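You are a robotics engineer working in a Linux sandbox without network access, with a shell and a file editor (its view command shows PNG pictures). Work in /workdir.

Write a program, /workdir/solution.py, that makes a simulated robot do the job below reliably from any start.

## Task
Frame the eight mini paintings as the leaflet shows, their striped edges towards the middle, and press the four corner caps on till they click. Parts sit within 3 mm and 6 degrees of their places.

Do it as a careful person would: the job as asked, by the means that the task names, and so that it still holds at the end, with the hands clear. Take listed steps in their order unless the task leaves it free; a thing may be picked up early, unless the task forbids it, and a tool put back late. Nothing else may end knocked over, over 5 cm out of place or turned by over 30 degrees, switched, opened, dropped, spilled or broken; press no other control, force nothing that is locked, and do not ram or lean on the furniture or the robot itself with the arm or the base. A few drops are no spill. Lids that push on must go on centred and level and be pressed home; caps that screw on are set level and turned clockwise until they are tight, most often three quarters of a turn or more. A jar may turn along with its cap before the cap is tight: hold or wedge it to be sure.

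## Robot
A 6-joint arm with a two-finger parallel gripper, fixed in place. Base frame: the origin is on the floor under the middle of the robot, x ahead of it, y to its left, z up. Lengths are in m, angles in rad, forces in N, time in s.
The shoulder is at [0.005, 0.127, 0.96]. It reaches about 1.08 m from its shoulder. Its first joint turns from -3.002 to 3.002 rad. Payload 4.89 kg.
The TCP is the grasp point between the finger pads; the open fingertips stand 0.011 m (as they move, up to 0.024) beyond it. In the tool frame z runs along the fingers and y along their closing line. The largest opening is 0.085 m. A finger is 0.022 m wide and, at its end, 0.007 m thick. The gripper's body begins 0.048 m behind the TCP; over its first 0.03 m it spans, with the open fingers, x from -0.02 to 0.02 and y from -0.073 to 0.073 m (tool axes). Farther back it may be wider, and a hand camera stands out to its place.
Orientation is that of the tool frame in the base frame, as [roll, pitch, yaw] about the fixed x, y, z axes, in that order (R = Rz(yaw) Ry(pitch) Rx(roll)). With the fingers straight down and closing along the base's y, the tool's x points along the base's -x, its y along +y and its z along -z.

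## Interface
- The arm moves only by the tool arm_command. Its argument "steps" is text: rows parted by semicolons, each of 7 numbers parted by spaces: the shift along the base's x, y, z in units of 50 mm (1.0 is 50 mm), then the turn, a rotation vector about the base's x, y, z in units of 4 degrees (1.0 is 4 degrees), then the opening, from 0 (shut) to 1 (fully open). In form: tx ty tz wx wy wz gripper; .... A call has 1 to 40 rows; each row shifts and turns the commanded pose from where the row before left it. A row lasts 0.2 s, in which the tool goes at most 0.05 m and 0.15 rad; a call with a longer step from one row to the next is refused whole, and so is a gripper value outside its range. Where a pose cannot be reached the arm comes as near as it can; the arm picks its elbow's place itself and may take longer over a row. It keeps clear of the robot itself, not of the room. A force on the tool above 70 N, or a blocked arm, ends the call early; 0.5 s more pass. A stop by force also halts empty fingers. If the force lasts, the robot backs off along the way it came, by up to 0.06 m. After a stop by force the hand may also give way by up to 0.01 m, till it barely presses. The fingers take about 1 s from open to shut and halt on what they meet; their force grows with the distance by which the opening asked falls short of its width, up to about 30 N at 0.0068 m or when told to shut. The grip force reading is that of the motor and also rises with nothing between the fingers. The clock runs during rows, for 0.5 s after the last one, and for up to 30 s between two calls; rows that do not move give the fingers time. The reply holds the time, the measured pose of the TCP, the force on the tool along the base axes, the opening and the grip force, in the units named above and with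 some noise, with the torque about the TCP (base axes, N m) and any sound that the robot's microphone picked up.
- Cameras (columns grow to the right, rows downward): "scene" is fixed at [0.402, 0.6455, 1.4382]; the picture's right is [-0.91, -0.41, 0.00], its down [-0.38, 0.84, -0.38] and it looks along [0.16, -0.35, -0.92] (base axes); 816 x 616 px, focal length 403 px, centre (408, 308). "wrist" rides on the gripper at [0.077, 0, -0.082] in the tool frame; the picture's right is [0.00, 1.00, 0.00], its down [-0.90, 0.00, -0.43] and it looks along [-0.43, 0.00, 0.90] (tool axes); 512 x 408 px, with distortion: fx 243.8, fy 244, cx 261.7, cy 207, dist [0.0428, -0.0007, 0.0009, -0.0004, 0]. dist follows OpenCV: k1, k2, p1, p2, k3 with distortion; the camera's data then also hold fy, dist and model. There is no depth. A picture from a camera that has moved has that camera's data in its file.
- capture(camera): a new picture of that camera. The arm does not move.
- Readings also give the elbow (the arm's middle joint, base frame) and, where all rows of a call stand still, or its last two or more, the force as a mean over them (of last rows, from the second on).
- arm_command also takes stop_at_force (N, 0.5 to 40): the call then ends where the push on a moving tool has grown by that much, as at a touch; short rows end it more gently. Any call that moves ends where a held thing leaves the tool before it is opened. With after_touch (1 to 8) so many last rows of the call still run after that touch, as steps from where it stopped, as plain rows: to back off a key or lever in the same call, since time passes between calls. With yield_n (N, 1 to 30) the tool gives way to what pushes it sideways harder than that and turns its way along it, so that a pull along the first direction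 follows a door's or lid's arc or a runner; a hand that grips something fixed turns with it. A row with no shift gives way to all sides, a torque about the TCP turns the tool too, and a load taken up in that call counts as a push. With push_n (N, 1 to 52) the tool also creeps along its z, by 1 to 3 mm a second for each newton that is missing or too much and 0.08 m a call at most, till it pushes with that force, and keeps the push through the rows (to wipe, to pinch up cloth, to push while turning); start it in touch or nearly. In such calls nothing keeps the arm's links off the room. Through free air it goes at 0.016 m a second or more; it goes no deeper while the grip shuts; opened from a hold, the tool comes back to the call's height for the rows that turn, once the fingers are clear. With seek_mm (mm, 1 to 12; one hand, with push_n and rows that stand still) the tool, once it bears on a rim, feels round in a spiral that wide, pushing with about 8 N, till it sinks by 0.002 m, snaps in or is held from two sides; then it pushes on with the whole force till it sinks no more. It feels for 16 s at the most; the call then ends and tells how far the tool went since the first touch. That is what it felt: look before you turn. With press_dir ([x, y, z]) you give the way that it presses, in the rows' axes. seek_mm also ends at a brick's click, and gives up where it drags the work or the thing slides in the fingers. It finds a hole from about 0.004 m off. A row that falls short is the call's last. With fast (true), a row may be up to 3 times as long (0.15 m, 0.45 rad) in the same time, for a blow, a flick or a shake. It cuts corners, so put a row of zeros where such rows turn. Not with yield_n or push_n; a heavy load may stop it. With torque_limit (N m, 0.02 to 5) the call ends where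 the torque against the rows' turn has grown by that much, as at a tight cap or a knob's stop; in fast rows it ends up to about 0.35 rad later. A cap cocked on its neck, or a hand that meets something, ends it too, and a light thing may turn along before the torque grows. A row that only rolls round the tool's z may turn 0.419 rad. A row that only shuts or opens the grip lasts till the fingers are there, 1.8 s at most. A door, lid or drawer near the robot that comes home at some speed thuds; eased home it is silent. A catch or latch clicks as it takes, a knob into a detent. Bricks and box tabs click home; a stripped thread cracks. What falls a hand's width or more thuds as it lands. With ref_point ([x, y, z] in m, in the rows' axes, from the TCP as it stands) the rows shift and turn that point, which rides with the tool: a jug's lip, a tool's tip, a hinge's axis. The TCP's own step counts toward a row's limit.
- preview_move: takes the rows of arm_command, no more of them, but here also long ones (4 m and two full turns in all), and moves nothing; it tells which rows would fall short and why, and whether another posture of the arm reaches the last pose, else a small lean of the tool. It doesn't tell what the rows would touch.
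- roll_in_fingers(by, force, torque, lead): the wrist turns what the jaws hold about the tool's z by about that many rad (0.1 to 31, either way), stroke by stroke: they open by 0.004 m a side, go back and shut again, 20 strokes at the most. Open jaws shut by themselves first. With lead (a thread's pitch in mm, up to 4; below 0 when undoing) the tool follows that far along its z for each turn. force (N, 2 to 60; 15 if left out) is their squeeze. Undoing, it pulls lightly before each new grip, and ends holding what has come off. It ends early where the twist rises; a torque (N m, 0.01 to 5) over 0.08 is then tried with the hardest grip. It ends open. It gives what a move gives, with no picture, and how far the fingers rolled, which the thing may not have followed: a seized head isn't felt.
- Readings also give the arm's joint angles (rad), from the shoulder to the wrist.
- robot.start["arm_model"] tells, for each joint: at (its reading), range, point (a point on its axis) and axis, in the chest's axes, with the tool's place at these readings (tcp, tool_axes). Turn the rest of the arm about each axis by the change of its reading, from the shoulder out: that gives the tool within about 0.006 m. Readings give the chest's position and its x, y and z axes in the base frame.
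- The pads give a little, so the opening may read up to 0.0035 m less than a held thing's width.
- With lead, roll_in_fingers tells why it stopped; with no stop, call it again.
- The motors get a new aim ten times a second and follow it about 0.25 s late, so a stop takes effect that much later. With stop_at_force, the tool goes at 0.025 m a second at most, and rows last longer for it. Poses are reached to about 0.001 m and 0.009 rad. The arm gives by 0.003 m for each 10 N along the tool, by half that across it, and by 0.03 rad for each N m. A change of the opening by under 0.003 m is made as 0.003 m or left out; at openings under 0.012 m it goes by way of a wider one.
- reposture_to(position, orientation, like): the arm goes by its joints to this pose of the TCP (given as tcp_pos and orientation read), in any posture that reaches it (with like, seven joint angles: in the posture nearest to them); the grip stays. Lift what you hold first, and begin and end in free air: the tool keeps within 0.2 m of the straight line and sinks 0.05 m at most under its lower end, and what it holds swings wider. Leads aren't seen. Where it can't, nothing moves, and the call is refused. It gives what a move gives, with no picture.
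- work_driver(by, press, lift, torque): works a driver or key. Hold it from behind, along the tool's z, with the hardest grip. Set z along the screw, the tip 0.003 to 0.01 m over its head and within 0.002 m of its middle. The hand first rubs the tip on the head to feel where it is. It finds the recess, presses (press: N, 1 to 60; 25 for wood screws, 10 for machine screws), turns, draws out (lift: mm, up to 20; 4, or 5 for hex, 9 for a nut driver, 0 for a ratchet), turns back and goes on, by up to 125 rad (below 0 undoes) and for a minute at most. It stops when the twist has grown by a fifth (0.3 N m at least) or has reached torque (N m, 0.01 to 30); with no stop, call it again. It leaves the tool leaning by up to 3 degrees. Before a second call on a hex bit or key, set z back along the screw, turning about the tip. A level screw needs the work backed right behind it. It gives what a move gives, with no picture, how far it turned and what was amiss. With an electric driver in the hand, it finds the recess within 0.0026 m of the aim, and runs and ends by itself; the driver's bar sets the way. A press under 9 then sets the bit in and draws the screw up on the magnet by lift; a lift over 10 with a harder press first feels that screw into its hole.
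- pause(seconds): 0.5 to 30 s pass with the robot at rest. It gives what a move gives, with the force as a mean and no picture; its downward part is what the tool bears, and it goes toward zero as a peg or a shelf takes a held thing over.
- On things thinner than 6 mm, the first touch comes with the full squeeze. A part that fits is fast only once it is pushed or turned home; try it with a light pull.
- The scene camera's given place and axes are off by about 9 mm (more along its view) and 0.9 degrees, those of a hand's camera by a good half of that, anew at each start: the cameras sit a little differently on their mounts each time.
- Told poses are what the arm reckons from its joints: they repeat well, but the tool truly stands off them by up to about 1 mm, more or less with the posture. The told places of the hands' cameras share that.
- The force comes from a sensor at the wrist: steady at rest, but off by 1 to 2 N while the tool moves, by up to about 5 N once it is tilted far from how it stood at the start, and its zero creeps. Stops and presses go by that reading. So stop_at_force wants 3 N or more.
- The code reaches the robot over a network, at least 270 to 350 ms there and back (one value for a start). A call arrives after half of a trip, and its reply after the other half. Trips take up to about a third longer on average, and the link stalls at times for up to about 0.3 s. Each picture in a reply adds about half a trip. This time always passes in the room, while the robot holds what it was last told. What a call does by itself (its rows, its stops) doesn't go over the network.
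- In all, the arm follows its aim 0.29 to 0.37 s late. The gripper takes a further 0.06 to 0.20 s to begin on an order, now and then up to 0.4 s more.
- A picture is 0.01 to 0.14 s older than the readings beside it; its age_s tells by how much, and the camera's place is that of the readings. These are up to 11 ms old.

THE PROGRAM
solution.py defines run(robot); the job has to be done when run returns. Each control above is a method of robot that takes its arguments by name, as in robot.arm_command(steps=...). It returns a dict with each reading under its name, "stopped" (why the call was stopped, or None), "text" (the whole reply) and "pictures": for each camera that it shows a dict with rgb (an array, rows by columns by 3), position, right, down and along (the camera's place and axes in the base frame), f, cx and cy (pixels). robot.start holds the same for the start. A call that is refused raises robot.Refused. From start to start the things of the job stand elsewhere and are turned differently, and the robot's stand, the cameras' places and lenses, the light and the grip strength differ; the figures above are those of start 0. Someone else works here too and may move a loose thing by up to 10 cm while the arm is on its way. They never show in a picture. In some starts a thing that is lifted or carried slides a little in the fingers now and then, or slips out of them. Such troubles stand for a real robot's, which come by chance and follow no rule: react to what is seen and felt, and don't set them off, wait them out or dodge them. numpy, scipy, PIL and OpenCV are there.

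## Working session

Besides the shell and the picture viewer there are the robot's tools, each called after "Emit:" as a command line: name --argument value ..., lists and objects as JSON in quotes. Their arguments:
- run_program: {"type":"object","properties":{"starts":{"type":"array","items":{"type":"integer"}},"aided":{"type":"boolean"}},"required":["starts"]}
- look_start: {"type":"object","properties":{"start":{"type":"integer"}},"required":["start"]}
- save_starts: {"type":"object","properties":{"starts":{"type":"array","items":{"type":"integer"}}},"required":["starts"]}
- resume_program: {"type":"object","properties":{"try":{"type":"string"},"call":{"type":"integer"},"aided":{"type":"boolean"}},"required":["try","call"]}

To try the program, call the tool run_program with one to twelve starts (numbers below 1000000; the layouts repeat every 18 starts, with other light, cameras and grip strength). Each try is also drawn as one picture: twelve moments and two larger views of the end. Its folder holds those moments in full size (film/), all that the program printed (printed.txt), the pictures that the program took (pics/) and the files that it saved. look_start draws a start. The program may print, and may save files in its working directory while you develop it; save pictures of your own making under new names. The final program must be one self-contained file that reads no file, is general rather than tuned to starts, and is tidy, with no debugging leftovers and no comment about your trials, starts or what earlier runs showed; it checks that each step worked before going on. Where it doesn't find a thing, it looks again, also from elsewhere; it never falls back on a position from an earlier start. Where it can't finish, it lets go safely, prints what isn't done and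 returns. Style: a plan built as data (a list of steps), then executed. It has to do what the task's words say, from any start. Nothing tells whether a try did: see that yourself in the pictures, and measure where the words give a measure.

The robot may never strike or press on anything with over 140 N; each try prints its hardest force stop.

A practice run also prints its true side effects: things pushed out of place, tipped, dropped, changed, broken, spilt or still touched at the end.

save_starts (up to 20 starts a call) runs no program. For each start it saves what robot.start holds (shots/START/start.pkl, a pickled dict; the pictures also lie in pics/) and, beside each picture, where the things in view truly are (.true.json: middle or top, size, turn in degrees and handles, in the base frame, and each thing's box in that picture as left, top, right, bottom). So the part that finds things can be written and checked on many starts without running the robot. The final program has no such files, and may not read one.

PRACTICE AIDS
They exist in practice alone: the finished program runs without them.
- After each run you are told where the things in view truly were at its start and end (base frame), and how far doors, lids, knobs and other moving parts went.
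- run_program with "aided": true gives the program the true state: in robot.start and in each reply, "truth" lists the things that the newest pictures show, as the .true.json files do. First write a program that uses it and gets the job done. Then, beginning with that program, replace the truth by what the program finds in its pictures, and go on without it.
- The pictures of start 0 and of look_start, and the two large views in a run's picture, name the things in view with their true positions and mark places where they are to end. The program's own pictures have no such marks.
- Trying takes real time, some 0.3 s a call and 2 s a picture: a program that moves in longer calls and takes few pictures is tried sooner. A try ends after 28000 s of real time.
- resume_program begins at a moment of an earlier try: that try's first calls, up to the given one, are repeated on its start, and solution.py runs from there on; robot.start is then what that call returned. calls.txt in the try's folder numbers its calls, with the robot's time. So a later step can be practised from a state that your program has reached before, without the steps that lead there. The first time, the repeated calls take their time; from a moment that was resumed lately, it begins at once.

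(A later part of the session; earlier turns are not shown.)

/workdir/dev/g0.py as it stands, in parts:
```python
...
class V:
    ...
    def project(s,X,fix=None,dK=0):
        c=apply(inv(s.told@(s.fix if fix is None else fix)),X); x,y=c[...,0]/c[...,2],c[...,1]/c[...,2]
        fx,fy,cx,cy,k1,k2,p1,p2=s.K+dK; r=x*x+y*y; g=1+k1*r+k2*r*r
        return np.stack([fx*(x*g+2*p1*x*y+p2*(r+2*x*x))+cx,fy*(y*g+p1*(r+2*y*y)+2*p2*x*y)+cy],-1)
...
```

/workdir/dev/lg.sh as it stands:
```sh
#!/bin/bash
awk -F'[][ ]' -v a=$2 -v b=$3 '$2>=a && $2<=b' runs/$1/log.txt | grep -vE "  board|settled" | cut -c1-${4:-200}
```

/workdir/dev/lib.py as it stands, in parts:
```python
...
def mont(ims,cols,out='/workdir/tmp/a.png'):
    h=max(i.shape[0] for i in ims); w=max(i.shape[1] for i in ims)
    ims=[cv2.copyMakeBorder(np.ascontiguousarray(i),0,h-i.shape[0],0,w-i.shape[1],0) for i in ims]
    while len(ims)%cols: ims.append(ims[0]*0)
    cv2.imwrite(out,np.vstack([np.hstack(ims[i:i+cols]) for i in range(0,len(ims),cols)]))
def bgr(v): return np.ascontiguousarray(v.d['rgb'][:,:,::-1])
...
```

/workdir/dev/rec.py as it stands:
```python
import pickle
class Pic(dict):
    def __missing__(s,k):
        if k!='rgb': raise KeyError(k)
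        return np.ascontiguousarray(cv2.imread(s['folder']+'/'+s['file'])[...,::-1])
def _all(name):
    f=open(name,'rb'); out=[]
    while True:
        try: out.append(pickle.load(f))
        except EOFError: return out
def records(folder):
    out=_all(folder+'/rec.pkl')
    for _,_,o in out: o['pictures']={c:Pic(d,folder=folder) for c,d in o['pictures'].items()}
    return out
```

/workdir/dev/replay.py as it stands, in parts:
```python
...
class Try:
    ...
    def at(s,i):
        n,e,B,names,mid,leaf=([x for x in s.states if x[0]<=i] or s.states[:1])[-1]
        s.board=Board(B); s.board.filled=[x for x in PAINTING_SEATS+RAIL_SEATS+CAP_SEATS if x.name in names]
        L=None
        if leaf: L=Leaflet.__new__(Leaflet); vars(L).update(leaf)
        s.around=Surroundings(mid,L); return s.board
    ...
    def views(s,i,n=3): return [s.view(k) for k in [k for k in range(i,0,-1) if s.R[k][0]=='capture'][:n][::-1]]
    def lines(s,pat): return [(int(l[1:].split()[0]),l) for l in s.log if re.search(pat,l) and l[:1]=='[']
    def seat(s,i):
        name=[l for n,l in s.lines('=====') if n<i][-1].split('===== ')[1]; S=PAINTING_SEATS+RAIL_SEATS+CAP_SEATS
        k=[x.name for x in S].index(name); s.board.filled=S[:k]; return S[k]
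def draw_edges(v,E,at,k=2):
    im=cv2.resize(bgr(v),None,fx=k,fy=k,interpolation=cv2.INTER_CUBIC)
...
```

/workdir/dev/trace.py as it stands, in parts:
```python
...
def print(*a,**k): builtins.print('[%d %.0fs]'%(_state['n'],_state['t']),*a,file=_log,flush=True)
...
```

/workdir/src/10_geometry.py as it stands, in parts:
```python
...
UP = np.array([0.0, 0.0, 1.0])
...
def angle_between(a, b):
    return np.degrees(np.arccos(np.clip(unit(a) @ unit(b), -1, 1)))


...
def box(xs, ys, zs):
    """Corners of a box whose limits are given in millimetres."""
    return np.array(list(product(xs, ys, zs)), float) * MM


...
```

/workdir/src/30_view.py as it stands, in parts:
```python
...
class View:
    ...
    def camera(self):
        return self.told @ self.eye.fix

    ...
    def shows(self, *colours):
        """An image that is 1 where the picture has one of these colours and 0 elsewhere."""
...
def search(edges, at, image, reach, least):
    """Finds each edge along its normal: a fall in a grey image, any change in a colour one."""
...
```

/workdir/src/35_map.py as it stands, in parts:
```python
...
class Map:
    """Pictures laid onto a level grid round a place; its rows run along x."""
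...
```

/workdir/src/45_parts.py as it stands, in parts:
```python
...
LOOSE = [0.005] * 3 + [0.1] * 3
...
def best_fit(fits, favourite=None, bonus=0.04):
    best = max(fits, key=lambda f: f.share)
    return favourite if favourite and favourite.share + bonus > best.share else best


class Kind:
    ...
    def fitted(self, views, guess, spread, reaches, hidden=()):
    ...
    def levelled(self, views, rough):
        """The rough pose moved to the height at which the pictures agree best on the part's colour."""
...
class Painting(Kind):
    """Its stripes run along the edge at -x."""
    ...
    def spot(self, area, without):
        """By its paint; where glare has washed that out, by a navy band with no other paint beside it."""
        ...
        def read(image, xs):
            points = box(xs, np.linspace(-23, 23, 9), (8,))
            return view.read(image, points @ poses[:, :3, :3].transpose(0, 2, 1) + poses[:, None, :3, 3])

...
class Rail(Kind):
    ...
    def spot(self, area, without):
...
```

Emit:
run_program --starts '[46,48,41,37]' --aided true

```text
start 46: the program ran to its end; ended at 637 s after 332 calls; force stops 0; side effects: mo teal on the floor; picture: runs/021_start46/film.png
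truly, at the start (base frame, m): backing board middle [0.492, 0.191, 0.772], turned 91.0 degrees; mini painting middle [0.592, -0.082, 0.757], turned -144.0 degrees; mini painting middle [0.528, 0.556, 0.757], turned -133.0 degrees; mini painting middle [0.631, 0.433, 0.757], turned 38.0 degrees; mini painting middle [0.572, -0.206, 0.757], turned 179.0 degrees; mini painting middle [0.766, -0.13, 0.754], turned 2.0 degrees; mini painting middle [0.441, 0.553, 0.757], turned -136.0 degrees; mini painting middle [0.435, -0.173, 0.757], turned 119.0 degrees; mini painting middle [0.447, 0.424, 0.757], turned -48.0 degrees; long frame rail middle [0.667, 0.165, 0.759], turned -90.0 degrees; short frame rail middle [0.693, 0.525, 0.759], turned 88.0 degrees; long frame rail middle [0.719, 0.165, 0.759], turned -90.0 degrees; short frame rail middle [0.69, -0.198, 0.759], turned -97.0 degrees; corner cap middle [0.744, 0.353, 0.756], turned -105.0 degrees; corner cap middle [0.624, 0.541, 0.756], turned -86.0 degrees; corner cap middle [0.438, -0.031, 0.756], turned 168.0 degrees
truly, at the end (base frame, m): backing board middle [0.492, 0.191, 0.772], turned 91.0 degrees; mini painting middle [0.674, 0.173, 0.777], turned -154.0 degrees; mini painting middle [0.631, 0.433, 0.757], turned 38.0 degrees; mini painting middle [0.572, -0.206, 0.757], turned 179.0 degrees; mini painting middle [0.097, 0.173, 0.071], turned -17.0 degrees; mini painting middle [0.686, 0.14, 0.789], turned 27.0 degrees; mini painting middle [0.483, 0.107, 0.781], turned -80.0 degrees; mini painting middle [0.645, 0.044, 0.77], turned -90.0 degrees; long frame rail middle [0.667, 0.165, 0.759], turned -90.0 degrees; short frame rail middle [0.693, 0.525, 0.759], turned 88.0 degrees; long frame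 rail middle [0.719, 0.165, 0.759], turned -90.0 degrees; short frame rail middle [0.69, -0.198, 0.759], turned -97.0 degrees; corner cap middle [0.744, 0.353, 0.756], turned -105.0 degrees; corner cap middle [0.624, 0.541, 0.756], turned -87.0 degrees; corner cap middle [0.438, -0.031, 0.756], turned 168.0 degrees; corner cap middle [0.53, -0.094, 0.756], turned 105.0 degrees

start 48: the program ran to its end; ended at 563 s after 296 calls; force stops 0; side effects: mo green on the floor; mo purple on the floor; mo red on the floor; picture: runs/021_start48/film.png
truly, at the start (base frame, m): backing board middle [0.633, 0.178, 0.772], turned -91.0 degrees; mini painting middle [0.567, -0.065, 0.757], turned -1.0 degrees; mini painting middle [0.645, 0.573, 0.757], turned 46.0 degrees; mini painting middle [0.564, 0.449, 0.757], turned 152.0 degrees; mini painting middle [0.591, -0.162, 0.757], turned -68.0 degrees; mini painting middle [0.652, -0.067, 0.757], turned 89.0 degrees; mini painting middle [0.759, 0.512, 0.757], turned -88.0 degrees; mini painting middle [0.756, -0.183, 0.757], turned -3.0 degrees; mini painting middle [0.542, 0.588, 0.755], turned 31.0 degrees; long frame rail middle [0.776, 0.26, 0.759], turned -95.0 degrees; short frame rail middle [0.845, 0.49, 0.759], turned 101.0 degrees; long frame rail middle [0.822, 0.174, 0.759], turned -91.0 degrees; short frame rail middle [0.805, -0.121, 0.759], turned -91.0 degrees; corner cap middle [0.499, 0.528, 0.747], turned 16.0 degrees; corner cap middle [0.652, 0.364, 0.756], turned -151.0 degrees; corner cap middle [0.859, -0.136, 0.747], turned 60.0 degrees
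truly, at the end (base frame, m): backing board middle [0.633, 0.178, 0.772], turned -91.0 degrees; mini painting middle [0.567, -0.065, 0.757], turned -1.0 degrees; mini painting middle [0.629, 0.478, 0.757], turned 38.0 degrees; mini painting middle [0.189, 0.32, 0.008], turned -59.0 degrees; mini painting middle [0.591, -0.162, 0.757], turned -68.0 degrees; mini painting middle [0.679, 0.084, 0.008], turned -150.0 degrees; mini painting middle [0.663, 0.011, 0.772], turned -91.0 degrees; mini painting middle [0.411, -0.081, 0.008], turned 15.0 degrees; mini painting middle [0.672, 0.366, 0.768], turned 42.0 degrees; long frame rail middle [0.776, 0.26, 0.759], turned -95.0 degrees; short frame rail middle [0.845, 0.49, 0.759], turned 101.0 degrees; long frame rail middle [0.822, 0.174, 0.759], turned -91.0 degrees; short frame rail middle [0.805, -0.121, 0.759], turned -91.0 degrees; corner cap middle [0.499, 0.528, 0.747], turned 16.0 degrees; corner cap middle [0.859, -0.136, 0.747], turned 60.0 degrees; corner cap middle [0.719, -0.025, 0.756], turned -43.0 degrees

start 41: the program ran to its end; ended at 390 s after 192 calls; force stops 0; side effects: mo teal on the floor; mo green on the floor; mo yellow on the floor; mo pink on the floor; mo red on the floor; picture: runs/021_start41/film.png
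truly, at the start (base frame, m): backing board middle [0.48, 0.165, 0.772], turned -90.0 degrees; mini painting middle [0.443, -0.254, 0.755], turned -44.0 degrees; mini painting middle [0.579, 0.471, 0.757], turned 177.0 degrees; mini painting middle [0.38, 0.414, 0.757], turned 26.0 degrees; mini painting middle [0.393, -0.07, 0.757], turned -105.0 degrees; mini painting middle [0.532, -0.211, 0.757], turned 78.0 degrees; mini painting middle [0.594, 0.539, 0.757], turned -85.0 degrees; mini painting middle [0.379, -0.163, 0.757], turned -180.0 degrees; mini painting middle [0.48, 0.425, 0.757], turned -144.0 degrees; long frame rail middle [0.617, 0.165, 0.759], turned -90.0 degrees; short frame rail middle [0.66, 0.46, 0.759], turned -90.0 degrees; long frame rail middle [0.671, 0.144, 0.759], turned -90.0 degrees; short frame rail middle [0.677, -0.17, 0.759], turned 75.0 degrees; corner cap middle [0.538, 0.605, 0.747], turned 87.0 degrees; corner cap middle [0.356, 0.522, 0.747], turned -17.0 degrees; corner cap middle [0.608, -0.242, 0.756], turned 129.0 degrees
truly, at the end (base frame, m): backing board middle [0.48, 0.165, 0.772], turned -90.0 degrees; mini painting middle [0.361, 0.106, 0.761], turned -6.0 degrees; mini painting middle [0.272, -0.165, 0.008], turned -159.0 degrees; mini painting middle [0.542, 0.006, 0.008], turned -6.0 degrees; mini painting middle [0.532, -0.211, 0.757], turned 78.0 degrees; mini painting middle [0.262, 0.047, 0.025], turned -49.0 degrees; mini painting middle [0.366, 0.81, 0.008], turned 87.0 degrees; mini painting middle [0.48, 0.425, 0.757], turned -144.0 degrees; long frame rail middle [0.617, 0.165, 0.759], turned -90.0 degrees; short frame rail middle [0.66, 0.46, 0.759], turned -90.0 degrees; long frame rail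 middle [0.671, 0.144, 0.759], turned -90.0 degrees; short frame rail middle [0.677, -0.17, 0.759], turned 75.0 degrees; corner cap middle [0.538, 0.605, 0.747], turned 87.0 degrees; corner cap middle [0.356, 0.522, 0.747], turned -17.0 degrees; corner cap middle [0.468, -0.174, 0.756], turned -80.0 degrees

start 37: the program ran to its end; ended at 752 s after 392 calls; force stops 0; side effects: mo green on the floor; mo purple on the floor; picture: runs/021_start37/film.png
truly, at the start (base frame, m): backing board middle [0.63, 0.165, 0.772], turned -90.0 degrees; mini painting middle [0.563, -0.067, 0.757], turned -76.0 degrees; mini painting middle [0.648, 0.566, 0.757], turned 145.0 degrees; mini painting middle [0.514, 0.38, 0.756], turned 42.0 degrees; mini painting middle [0.669, -0.248, 0.756], turned -66.0 degrees; mini painting middle [0.638, -0.066, 0.757], turned -178.0 degrees; mini painting middle [0.545, 0.532, 0.757], turned -105.0 degrees; mini painting middle [0.515, -0.217, 0.756], turned 31.0 degrees; mini painting middle [0.606, 0.421, 0.757], turned 67.0 degrees; long frame rail middle [0.767, 0.165, 0.759], turned -90.0 degrees; short frame rail middle [0.81, 0.46, 0.759], turned -90.0 degrees; long frame rail middle [0.819, 0.165, 0.759], turned -90.0 degrees; short frame rail middle [0.87, -0.238, 0.753], turned -123.0 degrees; corner cap middle [0.692, 0.449, 0.756], turned 123.0 degrees; corner cap middle [0.757, 0.418, 0.756], turned -90.0 degrees; corner cap middle [0.786, -0.026, 0.756], turned 49.0 degrees
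truly, at the end (base frame, m):
```

```bash
cd /workdir; dev/lg.sh 021_start41 42 400 200 | head -70
```

```text
[42 81s]  examine green painting (0.3750 0.4230 0.7589 yaw 0.0 tilt 0.0)
[48 94s]   measure green painting (0.3802 0.4143 0.7565 yaw 116.2 tilt 0.0) share 0.86 TRUE-est [-0.17 -0.26  0.54] yaw -0.2 tilt 0
[53 106s]   picked; precheck 0.3 mm share 0.93 w 0.0508
[55 112s]     {} [0.3666, 0.0536, 0.8369] F [0.0, 0.6, -0.4] T [-0.08, 0.0, 0.0] w 0.0572 None thud [-0.07, 0.92, -0.2]
[56 114s] DROPPED green (0.3665 0.0535 0.8206 yaw 17.2 tilt 0.4)
[56 114s]  examine green painting (0.3665 0.0535 0.8206 yaw 17.2 tilt 0.4)
[62 124s] Trying: NOT MEASURED
[62 124s]  examine yellow painting (0.4030 -0.0710 0.7589 yaw 0.0 tilt 0.0)
[68 133s]   measure yellow painting (0.3934 -0.0699 0.7564 yaw -14.8 tilt 0.0) share 0.94 TRUE-est [-0.38 -0.12  0.56] yaw -0.2 tilt 0
[73 146s]   picked; precheck 0.3 mm share 0.94 w 0.0508
[75 154s]     {} [0.384, 0.0094, 0.8354] F [0.3, 0.3, 0.2] T [-0.04, 0.02, -0.01] w 0.0572 None thud, thud [0.18, 0.36, -0.12]
[76 156s] DROPPED yellow (0.3842 0.0095 0.8207 yaw 138.0 tilt 0.2)
[76 156s]  examine yellow painting (0.3842 0.0095 0.8207 yaw 138.0 tilt 0.2)
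[82 164s] Trying: NOT MEASURED
[82 164s]  examine red painting (0.3770 -0.1530 0.7589 yaw 0.0 tilt 0.0)
[88 173s]   measure red painting (0.3792 -0.1629 0.7562 yaw 90.0 tilt 0.0) share 0.92 TRUE-est [-0.21 -0.08  0.83] yaw 0.0 tilt 0
[93 186s]   picked; precheck 0.2 mm share 0.95 w 0.0513
[96 196s] DROPPED red (0.5555 0.1004 0.8025 yaw -151.0 tilt 0.4)
[96 196s]  examine red painting (0.5555 0.1004 0.8025 yaw -151.0 tilt 0.4)
[102 204s]   measure red painting (0.5556 0.1002 0.7744 yaw -149.2 tilt 0.0) share 0.93 TRUE-est [-0.6  -0.25  0.57] yaw 0.2 tilt 0
[107 217s]     {} [0.5551, 0.0995, 0.7917] F [0.0, 1.7, 6.5] T [-0.16, 0.01, 0.0] w 0.0508 None  [0.34, 0.47, 5.83]
[107 217s]   picked; precheck 0.3 mm share 0.93 w 0.0508
[109 223s]     {} [0.3824, 0.3115, 0.836] F [0.7, -0.2, 0.4] T [0.04, 0.09, 0.0] w 0.0572 None thud [0.76, -0.21, 0.38]
[110 225s] DROPPED red (0.3820 0.3116 0.8187 yaw -67.9 tilt 0.3)
[110 225s]  examine red painting (0.3820 0.3116 0.8187 yaw -67.9 tilt 0.3)
[116 232s] Trying: NOT MEASURED
[116 232s]  examine pink painting (0.5850 0.5390 0.7589 yaw 0.0 tilt 0.0)
[122 242s]   measure pink painting (0.5942 0.5394 0.7565 yaw -174.7 tilt 0.0) share 0.89 TRUE-est [-0.22 -0.37  0.55] yaw -0.3 tilt 0
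[127 254s]   picked; precheck 0.2 mm share 0.93 w 0.0508
[130 266s] DROPPED pink (0.5892 0.2939 0.8212 yaw 37.8 tilt 0.6)
[130 266s]  examine pink painting (0.5892 0.2939 0.8212 yaw 37.8 tilt 0.6)
[136 276s]   measure pink painting (0.5920 0.2938 0.7757 yaw 37.3 tilt 2.5) share 0.89 TRUE-est [-0.04  0.19  0.28] yaw -0.3 tilt 2
[141 288s]   picked; precheck 0.4 mm share 0.95 w 0.0508
[143 295s]     {} [0.3765, 0.0389, 0.8357] F [1.0, 0.9, 0.5] T [-0.13, 0.13, 0.0] w 0.0572 None thud, thud [0.72, 1.01, 0.61]
[144 297s] DROPPED pink (0.3769 0.0387 0.8202 yaw 80.9 tilt 0.1)
[144 297s]  examine pink painting (0.3769 0.0387 0.8202 yaw 80.9 tilt 0.1)
[150 304s] Trying: NOT MEASURED
[150 304s]  examine blue painting (0.4470 -0.2470 0.7589 yaw 0.0 tilt 0.0)
[156 314s]   measure blue painting (0.4432 -0.2537 0.7549 yaw 44.5 tilt 12.1) share 0.86 TRUE-est [-0.22 -0.27  0.08] yaw 1.5 tilt 12
[161 325s]   picked; precheck 0.3 mm share 0.93 w 0.0513
[164 333s] DROPPED blue (0.3899 0.1102 0.8030 yaw 68.8 tilt 0.2)
[164 333s]  examine blue painting (0.3899 0.1102 0.8030 yaw 68.8 tilt 0.2)
[170 342s]   measure blue painting (0.3611 0.1066 0.7612 yaw 83.9 tilt 0.0) share 0.50 TRUE-est [-0.05 -0.56 -0.16] yaw 0.1 tilt 35
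[170 342s]   measure blue painting (0.3611 0.1065 0.7610 yaw 83.9 tilt 0.0) share 0.50 TRUE-est [-0.09 -0.51  0.01] yaw 0.1 tilt 35
[170 342s]   measure blue painting (0.3579 0.1100 0.8401 yaw 0.0 tilt 90.0) share 0.33 
[170 342s] Trying: NOT MEASURED
[170 342s]  examine teal painting (0.5830 0.4610 0.7589 yaw 0.0 tilt 0.0)
[176 354s]   measure teal painting (0.5792 0.4713 0.7564 yaw -92.9 tilt 0.0) share 0.82 TRUE-est [-0.22 -0.33  0.64] yaw -0.1 tilt 0
[181 366s]   picked; precheck 0.2 mm share 0.95 w 0.0508
[183 375s]     {} [0.3427, 0.5076, 0.812] F [0.6, 0.6, 0.8] T [-0.07, 0.08, -0.01] w 0.0572 None thud [0.37, 0.63, 0.61]
[184 377s] DROPPED teal (0.3425 0.5080 0.7970 yaw 14.5 tilt 0.2)
[184 377s]  examine teal painting (0.3425 0.5080 0.7970 yaw 14.5 tilt 0.2)
[190 385s] Trying: NOT MEASURED
[190 385s] The paintings are framed and all four caps have clicked.
[192 389s] cpu 26.030519994
```

```bash
cd /workdir; cat runs/021_start41/printed.txt | head -20; sed -n 55,80p runs/021_start41/calls.txt | cut -c1-260
```

```text
55 112.4 s arm_command
56 114.4 s arm_command
57 118.7 s arm_command
58 119.1 s capture
59 121.7 s arm_command
60 122.0 s capture
61 124.1 s arm_command
62 124.4 s capture
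63 127.7 s arm_command
64 128.0 s capture
65 130.6 s arm_command
66 130.9 s capture
67 133.0 s arm_command
68 133.4 s capture
69 138.4 s arm_command
70 139.8 s arm_command
71 140.1 s capture
72 143.7 s arm_command
73 145.7 s arm_command
74 152.3 s arm_command
75 154.1 s arm_command
76 156.0 s arm_command
77 158.6 s arm_command
78 158.9 s capture
79 161.5 s arm_command
80 161.8 s capture
```

```bash
cd /workdir; for s in 46 48 37; do echo "## $s"; grep -E "DROPPED|measure|Trying|calibrate" runs/021_start$s/log.txt | grep -A4 -E "DROPPED|calibrate" | grep -v "^--" | grep -vE "tilt 0$" | cut -c1-150 | sed 's/ painting//; s/TRUE-est/T/' | awk '/DROPPED/{d=$0; next} {if(d){split(d,a,"DROPPED"); print "D" a[2]; d=""} print}' ; done | head -90
```

```text
## 46
[18 36s] calibrate True (0.4930 0.1912 0.7489 yaw 0.8 tilt 0.0) [-1.6   0.75  5.95] mm [-0.48 -0.48  0.17] deg 0.9994170039099499
D red (0.4733 0.1466 0.8031 yaw -179.7 tilt 0.2)
[62 124s]   measure red (0.4728 0.1426 0.7820 yaw -179.7 tilt 11.8) share 0.83 T [-0.75  0.36  0.02] yaw -1.3 tilt 12
D red (0.4830 0.3499 0.8020 yaw -22.2 tilt 0.1)
[76 157s]   measure red (0.4859 0.3574 0.7620 yaw -20.0 tilt 12.4) share 0.65 T [-2.92  0.58 10.01] yaw -5.0 tilt 29
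D red (0.4797 0.1146 0.7980 yaw -179.7 tilt 0.6)
[90 191s]   measure red (0.4838 0.1077 0.7810 yaw -171.2 tilt 11.9) share 0.88 T [-0.82  0.31  1.04] yaw 1.2 tilt 12
[96 202s]   measure purple (0.7665 -0.1303 0.7531 yaw -88.4 tilt 12.1) share 0.86 T [-0.51  0.26  0.95] yaw 0.4 tilt 13
D purple (0.3944 0.0872 0.8198 yaw -108.3 tilt 0.3)
[122 246s]   measure purple (0.5796 -0.0796 0.8254 yaw -144.2 tilt 180.0) share 0.00 
[122 246s] Trying: NOT MEASURED
D blue (0.4895 0.1185 0.8026 yaw 20.6 tilt 0.5)
[156 311s]   measure blue (0.4950 0.1179 0.7943 yaw 18.8 tilt 15.5) share 0.70 T [-0.95  0.11  0.73] yaw 0.2 tilt 14
D blue (0.6754 0.1738 0.7965 yaw -63.6 tilt 0.0)
[170 339s]   measure blue (0.6768 0.1725 0.7768 yaw -64.3 tilt 8.5) share 0.88 T [-0.8   0.54  0.24] yaw 0.3 tilt 9
D teal (0.6784 0.5395 0.7972 yaw -97.8 tilt 0.1)
[196 384s]   measure teal (0.6260 0.5756 0.7567 yaw 171.5 tilt 180.0) share 0.77 T [-1.03 -0.61  0.28] yaw -0.5 tilt 180
D teal (0.5908 0.2111 0.8031 yaw 125.4 tilt 179.8)
[210 412s]   measure teal (0.5973 0.2155 0.7701 yaw -148.5 tilt 157.6) share 0.65 T [-0.35 -0.51  0.92] yaw -3.5 tilt 156
D teal (0.3807 0.1484 0.8028 yaw -108.5 tilt 179.9)
[224 439s] Trying: NOT MEASURED
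D pink (0.5576 0.2813 0.8036 yaw 17.7 tilt 0.4)
[244 479s]   measure pink (0.5599 0.2834 0.7803 yaw 17.3 tilt 12.0) share 0.92 T [-0.86 -0.41 -0.27] yaw -0.3 tilt 12
D pink (0.6840 0.1461 0.7967 yaw -68.4 tilt 0.1)
[272 535s]   measure pink (0.6875 0.1431 0.7663 yaw -63.8 tilt 162.1) share 0.49 T [-1.52 -3.1  22.67] yaw 0.8 tilt 31
[272 535s]   measure pink (0.6870 0.1433 0.7637 yaw -63.9 tilt 170.0) share 0.49 T [-1.04 -3.34 25.29] yaw 0.9 tilt 31
[272 535s]   measure pink (0.6757 0.1355 0.8332 yaw -179.5 tilt 180.0) share 0.00 
[284 552s]   measure pink (0.6895 0.1324 0.8000 yaw -63.7 tilt 180.0) share 0.43 T [ -3.47   7.64 -11.  ] yaw 0.7 tilt 31
D orange (0.4749 0.3615 0.8031 yaw -134.7 tilt 0.3)
[304 587s]   measure orange (0.4758 0.3797 0.7661 yaw -142.7 tilt 16.7) share 0.83 T [-0.79 -0.65  0.93] yaw 2.7 tilt 17
D orange (0.6024 0.0404 0.8201 yaw -172.3 tilt 0.5)
[324 621s]   measure orange (0.6536 0.0433 0.7594 yaw 179.4 tilt 180.0) share 0.46 T [-8.63  0.74 10.55] yaw 0.6 tilt 145
[324 621s]   measure orange (0.6549 0.0431 0.7695 yaw 177.3 tilt 160.9) share 0.50 T [-9.9   0.93  0.5 ] yaw 2.7 tilt 145
[324 621s]   measure orange (0.6376 0.0403 0.8400 yaw 75.0 tilt 90.0) share 0.26 
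[330 632s]   measure orange (0.6871 0.1188 0.8049 yaw 30.0 tilt 90.0) share 0.00 T [ -1.06  21.18 -15.87] yaw -3.0 tilt 30
## 48
[18 38s] calibrate True (0.6331 0.1790 0.7492 yaw -1.5 tilt 0.0) [-0.44  1.33  0.09] mm [-0.54 -0.28  0.7 ] deg 0.9990641125999785
[48 95s]   measure orange (0.5511 -0.0560 0.8235 yaw 178.5 tilt 170.7) share 0.00 
D orange (0.7279 0.1482 0.8034 yaw -79.9 tilt 0.2)
[118 228s]   measure orange (0.7275 0.1486 0.7763 yaw -80.8 tilt 0.0) share 0.88 T [ 0.49 -0.57 -0.35] yaw -0.2 tilt 2
D orange (0.6669 0.3547 0.8035 yaw -56.4 tilt 0.2)
[132 254s]   measure orange (0.6721 0.3647 0.7621 yaw -46.6 tilt 5.4) share 0.58 T [-0.08  1.29  5.88] yaw -1.4 tilt 24
[132 254s]   measure orange (0.6721 0.3647 0.7622 yaw -46.6 tilt 5.3) share 0.58 T [-0.1   1.27  5.82] yaw -1.4 tilt 24
[132 254s]   measure orange (0.6721 0.3647 0.7622 yaw -46.7 tilt 5.2) share 0.57 T [-0.06  1.3   5.79] yaw -1.3 tilt 24
[138 264s]   measure orange (0.7762 0.3774 0.7559 yaw 177.9 tilt 169.3) share 0.00 
D green (0.5217 0.2965 0.8206 yaw -167.6 tilt 0.3)
[164 310s] Trying: NOT MEASURED
D pink (0.7080 0.0060 0.8217 yaw 89.2 tilt 0.3)
[184 352s]   measure pink (0.7068 0.0124 0.7868 yaw -27.4 tilt 80.3) share 0.00 
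[190 361s]   measure pink (0.6662 0.0130 0.7668 yaw 165.0 tilt 13.8) share 0.40 T [-3.18 -2.    5.25] yaw 14.0 tilt 43
[190 361s]   measure pink (0.6630 0.0101 0.7762 yaw 178.7 tilt 175.7) share 0.56 T [-0.02  0.88 -4.17] yaw 0.3 tilt 43
[190 361s]   measure pink (0.6634 0.0121 0.7734 yaw 171.9 tilt 11.9) share 0.39 T [-0.43 -1.12 -1.37] yaw 7.1 tilt 43
D red (0.7603 0.2702 0.8028 yaw -50.7 tilt 0.3)
[216 411s]   measure red (0.7587 0.2646 0.7770 yaw -59.4 tilt 2.6) share 0.87 T [ 0.34 -0.59 -0.05] yaw 0.4 tilt 3
D red (0.5252 0.0290 0.8207 yaw -94.3 tilt 0.3)
[236 446s]   measure red (0.5493 -0.0498 0.8158 yaw 178.5 tilt 180.0) share 0.00 
[236 446s]   measure red (0.5576 -0.0529 0.8017 yaw 0.0 tilt 90.0) share 0.00 
[236 446s] Trying: NOT MEASURED
D purple (0.7308 0.0386 0.8207 yaw -24.1 tilt 0.3)
[274 518s]   measure purple (0.7956 0.0196 0.7695 yaw -174.2 tilt 154.8) share 0.90 T [-0.64 -0.55  0.51] yaw 3.2 tilt 154
D purple (0.5250 0.0409 0.8216 yaw -108.6 tilt 179.8)
[294 556s]   measure purple (0.5572 -0.0565 0.8004 yaw 178.4 tilt 180.0) share 0.00 
[294 556s] Trying: NOT MEASURED
## 37
[18 35s] calibrate False (0.6403 0.1562 0.7720 yaw 0.5 tilt 0.0) [ -0.33  15.33 -19.91] mm [ 0.36 -0.17 -0.33] deg 0.9996834322911975
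[36 80s] calibrate True (0.6105 0.1427 0.7480 yaw -0.0 tilt 0.0) [-1.46 -6.03 -0.03] mm [ 0.08 -0.44  0.13] deg 0.999509306264494
D orange (0.7192 0.0008 0.8198 yaw -25.0 tilt 0.1)
[86 176s]   measure orange (0.7598 0.0065 0.7668 yaw -176.4 tilt 154.8) share 0.92 T [ 0.25 -1.53  1.22] yaw 0.4 tilt 154
D orange (0.7594 0.1502 0.7949 yaw 122.8 tilt 179.9)
[100 204s]   measure orange (0.7480 0.1531 0.7722 yaw -154.6 tilt 155.9) share 0.56 T [-7.99 -5.08 -2.17] yaw -3.4 tilt 156
[100 204s]   measure orange (0.7453 0.1608 0.7680 yaw -155.7 tilt 160.1) share 0.37 T [ -5.34 -12.85   1.97] yaw -2.3 tilt 156
[100 204s]   measure orange (0.7405 0.1493 0.8348 yaw 0.0 tilt 90.0) share 0.27 
[106 215s]   measure orange (0.7989 0.0587 0.8030 yaw 150.0 tilt 90.0) share 0.00 
D orange (0.6340 -0.0215 0.8091 yaw 111.6 tilt 179.7)
[126 254s]   measure orange (0.6202 -0.0168 0.7739 yaw -158.3 tilt 179.6) share 0.58 T [8.81 2.85 1.14] yaw 0.3 tilt 180
[126 254s]   measure orange (0.6207 -0.0187 0.7770 yaw -158.4 tilt 160.5) share 0.47 T [ 8.26  4.72 -2.03] yaw 0.4 tilt 180
[126 254s]   measure orange (0.6377 -0.0089 0.7743 yaw -158.3 tilt 171.7) share 0.45 T [-8.69 -5.05  0.75] yaw 0.3 tilt 180
D pink (0.6039 0.3002 0.8017 yaw 34.0 tilt 0.2)
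[158 321s]   measure pink (0.6041 0.3089 0.7706 yaw 31.1 tilt 25.5) share 0.68 T [-1.11 -0.93  2.38] yaw 5.9 tilt 28
D pink (0.5776 0.0342 0.8022 yaw -6.2 tilt 0.3)
[172 346s]   measure pink (0.5502 0.0437 0.7834 yaw 168.3 tilt 170.7) share 0.28 
[172 346s]   measure pink (0.5860 0.0357 0.7819 yaw -14.0 tilt 13.7) share 0.94 T [ 0.04 -0.71  1.11] yaw -1.0 tilt 14
D pink (0.8511 -0.2438 0.7952 yaw -10.8 tilt 0.4)
[186 373s]   measure pink (0.8470 -0.2357 0.7573 yaw -28.0 tilt 19.1) share 0.57 T [-0.95 -1.3  10.74] yaw -4.0 tilt 26
[186 373s]   measure pink (0.8465 -0.2348 0.7559 yaw -31.1 tilt 0.0) share 0.53 T [-0.55 -2.21 12.09] yaw -0.9 tilt 26
[186 373s]   measure pink (0.8470 -0.2357 0.7573 yaw -28.0 tilt 18.9) share 0.57 T [-0.97 -1.26 10.68] yaw -4.0 tilt 26
[192 383s]   measure pink (0.8109 -0.2342 0.7669 yaw 90.0 tilt 90.0) share 0.00 
D green (0.6546 -0.0199 0.8196 yaw 131.2 tilt 0.1)
[224 441s]   measure green (0.6897 -0.0626 0.7583 yaw 164.8 tilt 0.0) share 0.56 T [-3.73  0.63  7.67] yaw -0.8 tilt 17
```

```bash
cd /workdir; cat > dev/pset.py <<'E'
exec(open('/workdir/dev/lib.py').read()); exec(open('/workdir/dev/replay.py').read())
def pset(pattern='021_start*'):
    out=[]
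    for f in sorted(glob.glob('/workdir/runs/'+pattern)):
        T=Try(os.path.basename(f)); seen=set()
        for n,l in T.lines('measure .* painting'):
            if n in seen: continue
            c=l.split('measure ')[1].split()[0]
            ms=[x for k,x in T.lines('measure '+c) if k==n and 'TRUE' in x and 'share 0.00' not in x]
            if not ms: continue
            seen.add(n); m=re.search(r'\((\S+) (\S+) (\S+) yaw',ms[0]); p=np.array([float(m.group(k)) for k in (1,2,3)])
            V=T.views(n); tr=min([t for v in V for t in v.truth if t['name']=='mini painting'],key=lambda t:norm(t['centre']-p))
            board=T.at(n); mid=np.array([*tr['centre'][:2],board.at[2,3]]); K=Painting(c)
            spots=[s for g,h in [(V,h) for h in (0.01,0.028,0.044)]+[([v],0.01) for v in V] for s in K.spot(Map(g,mid+h*UP,[0.1,0.1]),[]) if norm(s[:2,3]-mid[:2])<0.035]
            if spots: out.append(dict(name='%s/%d %s'%(f[-2:],n,c),kind=K,views=V,truth=tr,rough=K.levelled(V,spots[0]),old=max(float(x.split('share ')[1][:4]) for x in ms)))
    return out
E
cat > tmp/o.py <<'E'
exec(open('/workdir/dev/pset.py').read())
S=pset(); print(len(S)); ims=[]
for s in S:
    if s['old']<0.66:
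        print(s['name'],s['old'],s['truth']['tilt'],(s['rough'][:3,3]-s['truth']['centre'])*1000)
        for v in s['views']:
            uv=v.project(np.array([s['truth']['centre']]))[0]; k=1.1; A=np.array([[k,0,80-k*uv[0]],[0,k,80-k*uv[1]]]); im=cv2.warpAffine(bgr(v),A,(160,160))
            m=cv2.warpAffine(v.shows(*s['kind'].colours),A,(160,160))>0.5
            cs,_=cv2.findContours(m.astype(np.uint8),cv2.RETR_LIST,cv2.CHAIN_APPROX_NONE); cv2.drawContours(im,cs,-1,(0,255,0),1); cv2.putText(im,s['name'],(2,12),0,.4,(255,255,0),1); ims.append(im)
mont(ims,9)
E
python3 tmp/o.py
```

```text
53
37/100 orange 0.56 156 [5.58 5.5  8.99]
37/112 orange 0.61 156 [4.96 5.33 8.99]
37/126 orange 0.58 180 [-5.38 -1.22  6.99]
37/186 pink 0.57 26 [ 5.3  -2.03  7.99]
37/198 pink 0.55 26 [ 7.43 -1.96  7.99]
41/170 blue 0.5 35 [3.28 5.75 6.93]
46/76 red 0.65 29 [ 7.22 -8.02  4.94]
46/210 teal 0.65 156 [-1.18  1.18 -0.06]
46/272 pink 0.49 31 [-2.06  0.88 -6.06]
46/284 pink 0.44 31 [-4.19  0.38  2.94]
46/324 orange 0.5 145 [ 5.95 -0.17 -2.06]
48/132 orange 0.58 24 [ 6.41 -5.19  3.21]
48/190 pink 0.56 43 [-9.19  5.69 11.21]
```

View /workdir/tmp/a.png

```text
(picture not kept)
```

```bash
cd /workdir; cat > tmp/o.py <<'E'
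exec(open('/workdir/dev/pset.py').read())
def skin():
    grid=np.linspace(-22.5,22.5,8); faces=[]
    for sign in (1,-1):
        faces+=[(box(grid,grid,(8*sign,)),UP*sign,1.0),(box((25.4*sign,),grid,(-5,0,5)),np.array([sign,0,0]),0.84),(box(grid,(25.4*sign,),(-5,0,5)),np.array([0,sign,0]),0.84)]
    return np.vstack([p for p,_,_ in faces]),np.vstack([np.tile(n*w,(len(p),1)) for p,n,w in faces])
P,N=skin(); BAND=(P[:,2]>0.007)&(P[:,0]<-0.008); NAVY=BAND&(P[:,0]<-0.015)
def silhouette(K,views,poses):
    pts=P@poses[:,:3,:3].transpose(0,2,1)+poses[:,None,:3,3]; tot=0
    for v in views:
        paint=v.shows(*K.colours); layers=np.dstack([1.7*paint-0.7*v.clear,v.shows('navy')-paint,-paint]).astype(np.float32)
        e=v.read(layers,pts); e=np.where(NAVY,e[...,1],np.where(BAND,e[...,2]+0.3,e[...,0]))
        sight=np.einsum('nij,ni->nj',poses[:,:3,:3],v.camera[:3,3]-poses[:,:3,3]); d=norm(sight,axis=1,keepdims=True)
        tot=tot+(e*np.maximum(sight/d@N.T,0)).sum(1)
    return tot/len(views)/64
def coarse(K,views,rough,seed=0):
    g=np.random.default_rng(seed); n=600
    R=Rotation.from_euler('zyz',np.c_[g.uniform(0,360,n),g.choice([0,20,40,90,150,180],n),g.uniform(0,360,n)],degrees=True).as_matrix()
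    poses=np.tile(np.eye(4),(n,1,1)); poses[:,:3,:3]=R; poses[:,:3,3]=rough[:3,3]+g.normal(0,0.004,(n,3))
    sc=silhouette(K,views,poses)
    for keep,size in ((150,1.0),(80,0.7),(40,0.5),(20,0.35),(10,0.25)):
        k=np.argsort(-sc)[:keep]; poses,sc=poses[k],sc[k]
        for _ in range(3):
            m=600//keep; t=np.repeat(poses,m,0)
            t[:,:3,:3]=Rotation.from_rotvec(g.normal(0,0.2*size,(len(t),3))).as_matrix()@t[:,:3,:3]; t[:,:3,3]+=g.normal(0,0.005*size,(len(t),3))
            s=silhouette(K,views,t).reshape(keep,m); b=s.argmax(1); better=s.max(1)>sc
            poses[better]=t.reshape(keep,m,4,4)[np.arange(keep),b][better]; sc=np.maximum(sc,s.max(1))
    return poses[np.argsort(-sc)],np.sort(sc)[::-1]
if __name__=='__main__':
  S=pset(); bad=0
  for s in S:
    K,V=s['kind'],s['views']; t=time.time(); poses,sc=coarse(K,V,s['rough']); t1=time.time()-t
    fits=[K.fitted(V,p,LOOSE,(6,4,3,2,2)) for p in poses]; f=best_fit(fits); tr=s['truth']
    tl=lambda a:min(angle_between(a[:3,2],UP),angle_between(a[:3,2],-UP)); e=norm(f.at[:3,3]-tr['centre'])*1000; dt=tl(f.at)-min(tr['tilt'],180-tr['tilt'])
    if s['old']<0.8 or e>2 or abs(dt)>3: print(s['name'],'old',s['old'],'tilt',tr['tilt'],'coarse %.2f e %.1f'%(sc[0],norm(poses[0][:3,3]-tr['centre'])*1000),'fit %.2f e %.1f dt %.1f'%(f.share,e,dt),np.array([x.share for x in fits]),'%.1f %.1f s'%(t1,time.time()-t))
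E
python3 tmp/o.py
```

```text
37/66 orange old 0.9 tilt 0 coarse 0.48 e 11.4 fit 0.64 e 13.3 dt 26.9 [0.5  0.49 0.52 0.59 0.58 0.55 0.56 0.64 0.62 0.58] 0.4 0.7 s
37/100 orange old 0.56 tilt 156 coarse 0.14 e 5.1 fit 0.87 e 1.8 dt -0.0 [0.87 0.87 0.27 0.34 0.25 0.39 0.31 0.28 0.33 0.28] 0.4 0.7 s
37/112 orange old 0.61 tilt 156 coarse 0.15 e 4.1 fit 0.91 e 1.7 dt -0.0 [0.91 0.91 0.91 0.91 0.38 0.27 0.91 0.52 0.39 0.27] 0.4 0.7 s
37/126 orange old 0.58 tilt 180 coarse 0.45 e 2.6 fit 0.94 e 1.3 dt 0.6 [0.61 0.93 0.61 0.93 0.61 0.61 0.61 0.93 0.93 0.94] 0.5 0.7 s
37/144 pink old 0.83 tilt 0 coarse 0.41 e 3.9 fit 0.83 e 2.4 dt 0.3 [0.83 0.83 0.55 0.83 0.83 0.67 0.78 0.8  0.83 0.61] 0.5 0.7 s
37/158 pink old 0.68 tilt 28 coarse 0.76 e 2.9 fit 0.85 e 1.3 dt 0.2 [0.85 0.85 0.85 0.85 0.85 0.85 0.85 0.85 0.85 0.85] 0.4 0.7 s
37/186 pink old 0.57 tilt 26 coarse 0.65 e 5.8 fit 0.90 e 2.3 dt 1.4 [0.9  0.9  0.9  0.9  0.9  0.9  0.56 0.48 0.33 0.36] 0.4 0.7 s
37/198 pink old 0.55 tilt 26 coarse 0.64 e 3.7 fit 0.85 e 2.0 dt 0.6 [0.84 0.84 0.84 0.84 0.85 0.53 0.36 0.36 0.43 0.37] 0.4 0.7 s
37/204 green old 0.85 tilt 13 coarse 0.75 e 1.1 fit 0.85 e 2.1 dt -0.7 [0.85 0.85 0.84 0.85 0.84 0.85 0.85 0.84 0.84 0.84] 0.4 0.7 s
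41/170 blue old 0.5 tilt 35 coarse 0.66 e 3.0 fit 0.91 e 0.7 dt -0.1 [0.91 0.91 0.91 0.91 0.91 0.91 0.91 0.91 0.91 0.91] 0.4 0.7 s
46/76 red old 0.65 tilt 29 coarse 0.74 e 0.6 fit 0.87 e 1.0 dt -0.1 [0.87 0.87 0.87 0.87 0.87 0.28 0.54 0.55 0.39 0.55] 0.4 0.7 s
46/128 blue old 0.75 tilt 0 coarse 0.54 e 2.0 fit 0.76 e 1.4 dt 0.9 [0.76 0.75 0.75 0.76 0.75 0.75 0.76 0.51 0.74 0.5 ] 0.5 0.7 s
46/156 blue old 0.7 tilt 14 coarse 0.54 e 6.8 fit 0.71 e 2.5 dt 0.5 [0.71 0.71 0.71 0.71 0.71 0.71 0.71 0.71 0.53 0.43] 0.5 0.7 s
46/196 teal old 0.77 tilt 180 coarse 0.65 e 2.9 fit 0.79 e 1.1 dt 1.0 [0.79 0.79 0.79 0.79 0.71 0.47 0.47 0.47 0.59 0.79] 0.5 0.7 s
46/210 teal old 0.65 tilt 156 coarse 0.98 e 2.3 fit 0.81 e 0.9 dt -0.2 [0.81 0.8  0.8  0.81 0.81 0.8  0.8  0.8  0.8  0.8 ] 0.4 0.7 s
46/258 pink old 0.78 tilt 0 coarse 0.71 e 4.0 fit 0.79 e 1.3 dt 0.6 [0.78 0.79 0.78 0.78 0.78 0.79 0.56 0.78 0.53 0.78] 0.4 0.7 s
46/272 pink old 0.49 tilt 31 coarse 0.65 e 1.8 fit 0.90 e 1.4 dt -0.8 [0.9 0.9 0.9 0.9 0.9 0.9 0.9 0.9 0.9 0.9] 0.4 0.7 s
46/284 pink old 0.44 tilt 31 coarse 0.68 e 1.1 fit 0.90 e 1.1 dt -0.5 [0.9  0.9  0.9  0.9  0.9  0.89 0.9  0.89 0.9  0.9 ] 0.4 0.7 s
46/304 orange old 0.83 tilt 17 coarse 0.67 e 12.7 fit 0.61 e 5.8 dt -0.5 [0.48 0.5  0.6  0.61 0.58 0.56 0.61 0.48 0.58 0.48] 0.4 0.6 s
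46/324 orange old 0.5 tilt 145 coarse 0.42 e 3.5 fit 0.95 e 0.8 dt -0.3 [0.94 0.95 0.57 0.95 0.57 0.94 0.94 0.95 0.47 0.56] 0.4 0.7 s
48/132 orange old 0.58 tilt 24 coarse 0.66 e 1.7 fit 0.91 e 0.6 dt 0.2 [0.91 0.91 0.91 0.91 0.91 0.56 0.54 0.49 0.56 0.56] 0.4 0.7 s
48/190 pink old 0.56 tilt 43 coarse 0.64 e 3.7 fit 0.91 e 1.2 dt 0.1 [0.91 0.91 0.91 0.91 0.91 0.91 0.65 0.91 0.48 0.5 ] 0.4 0.7 s
```

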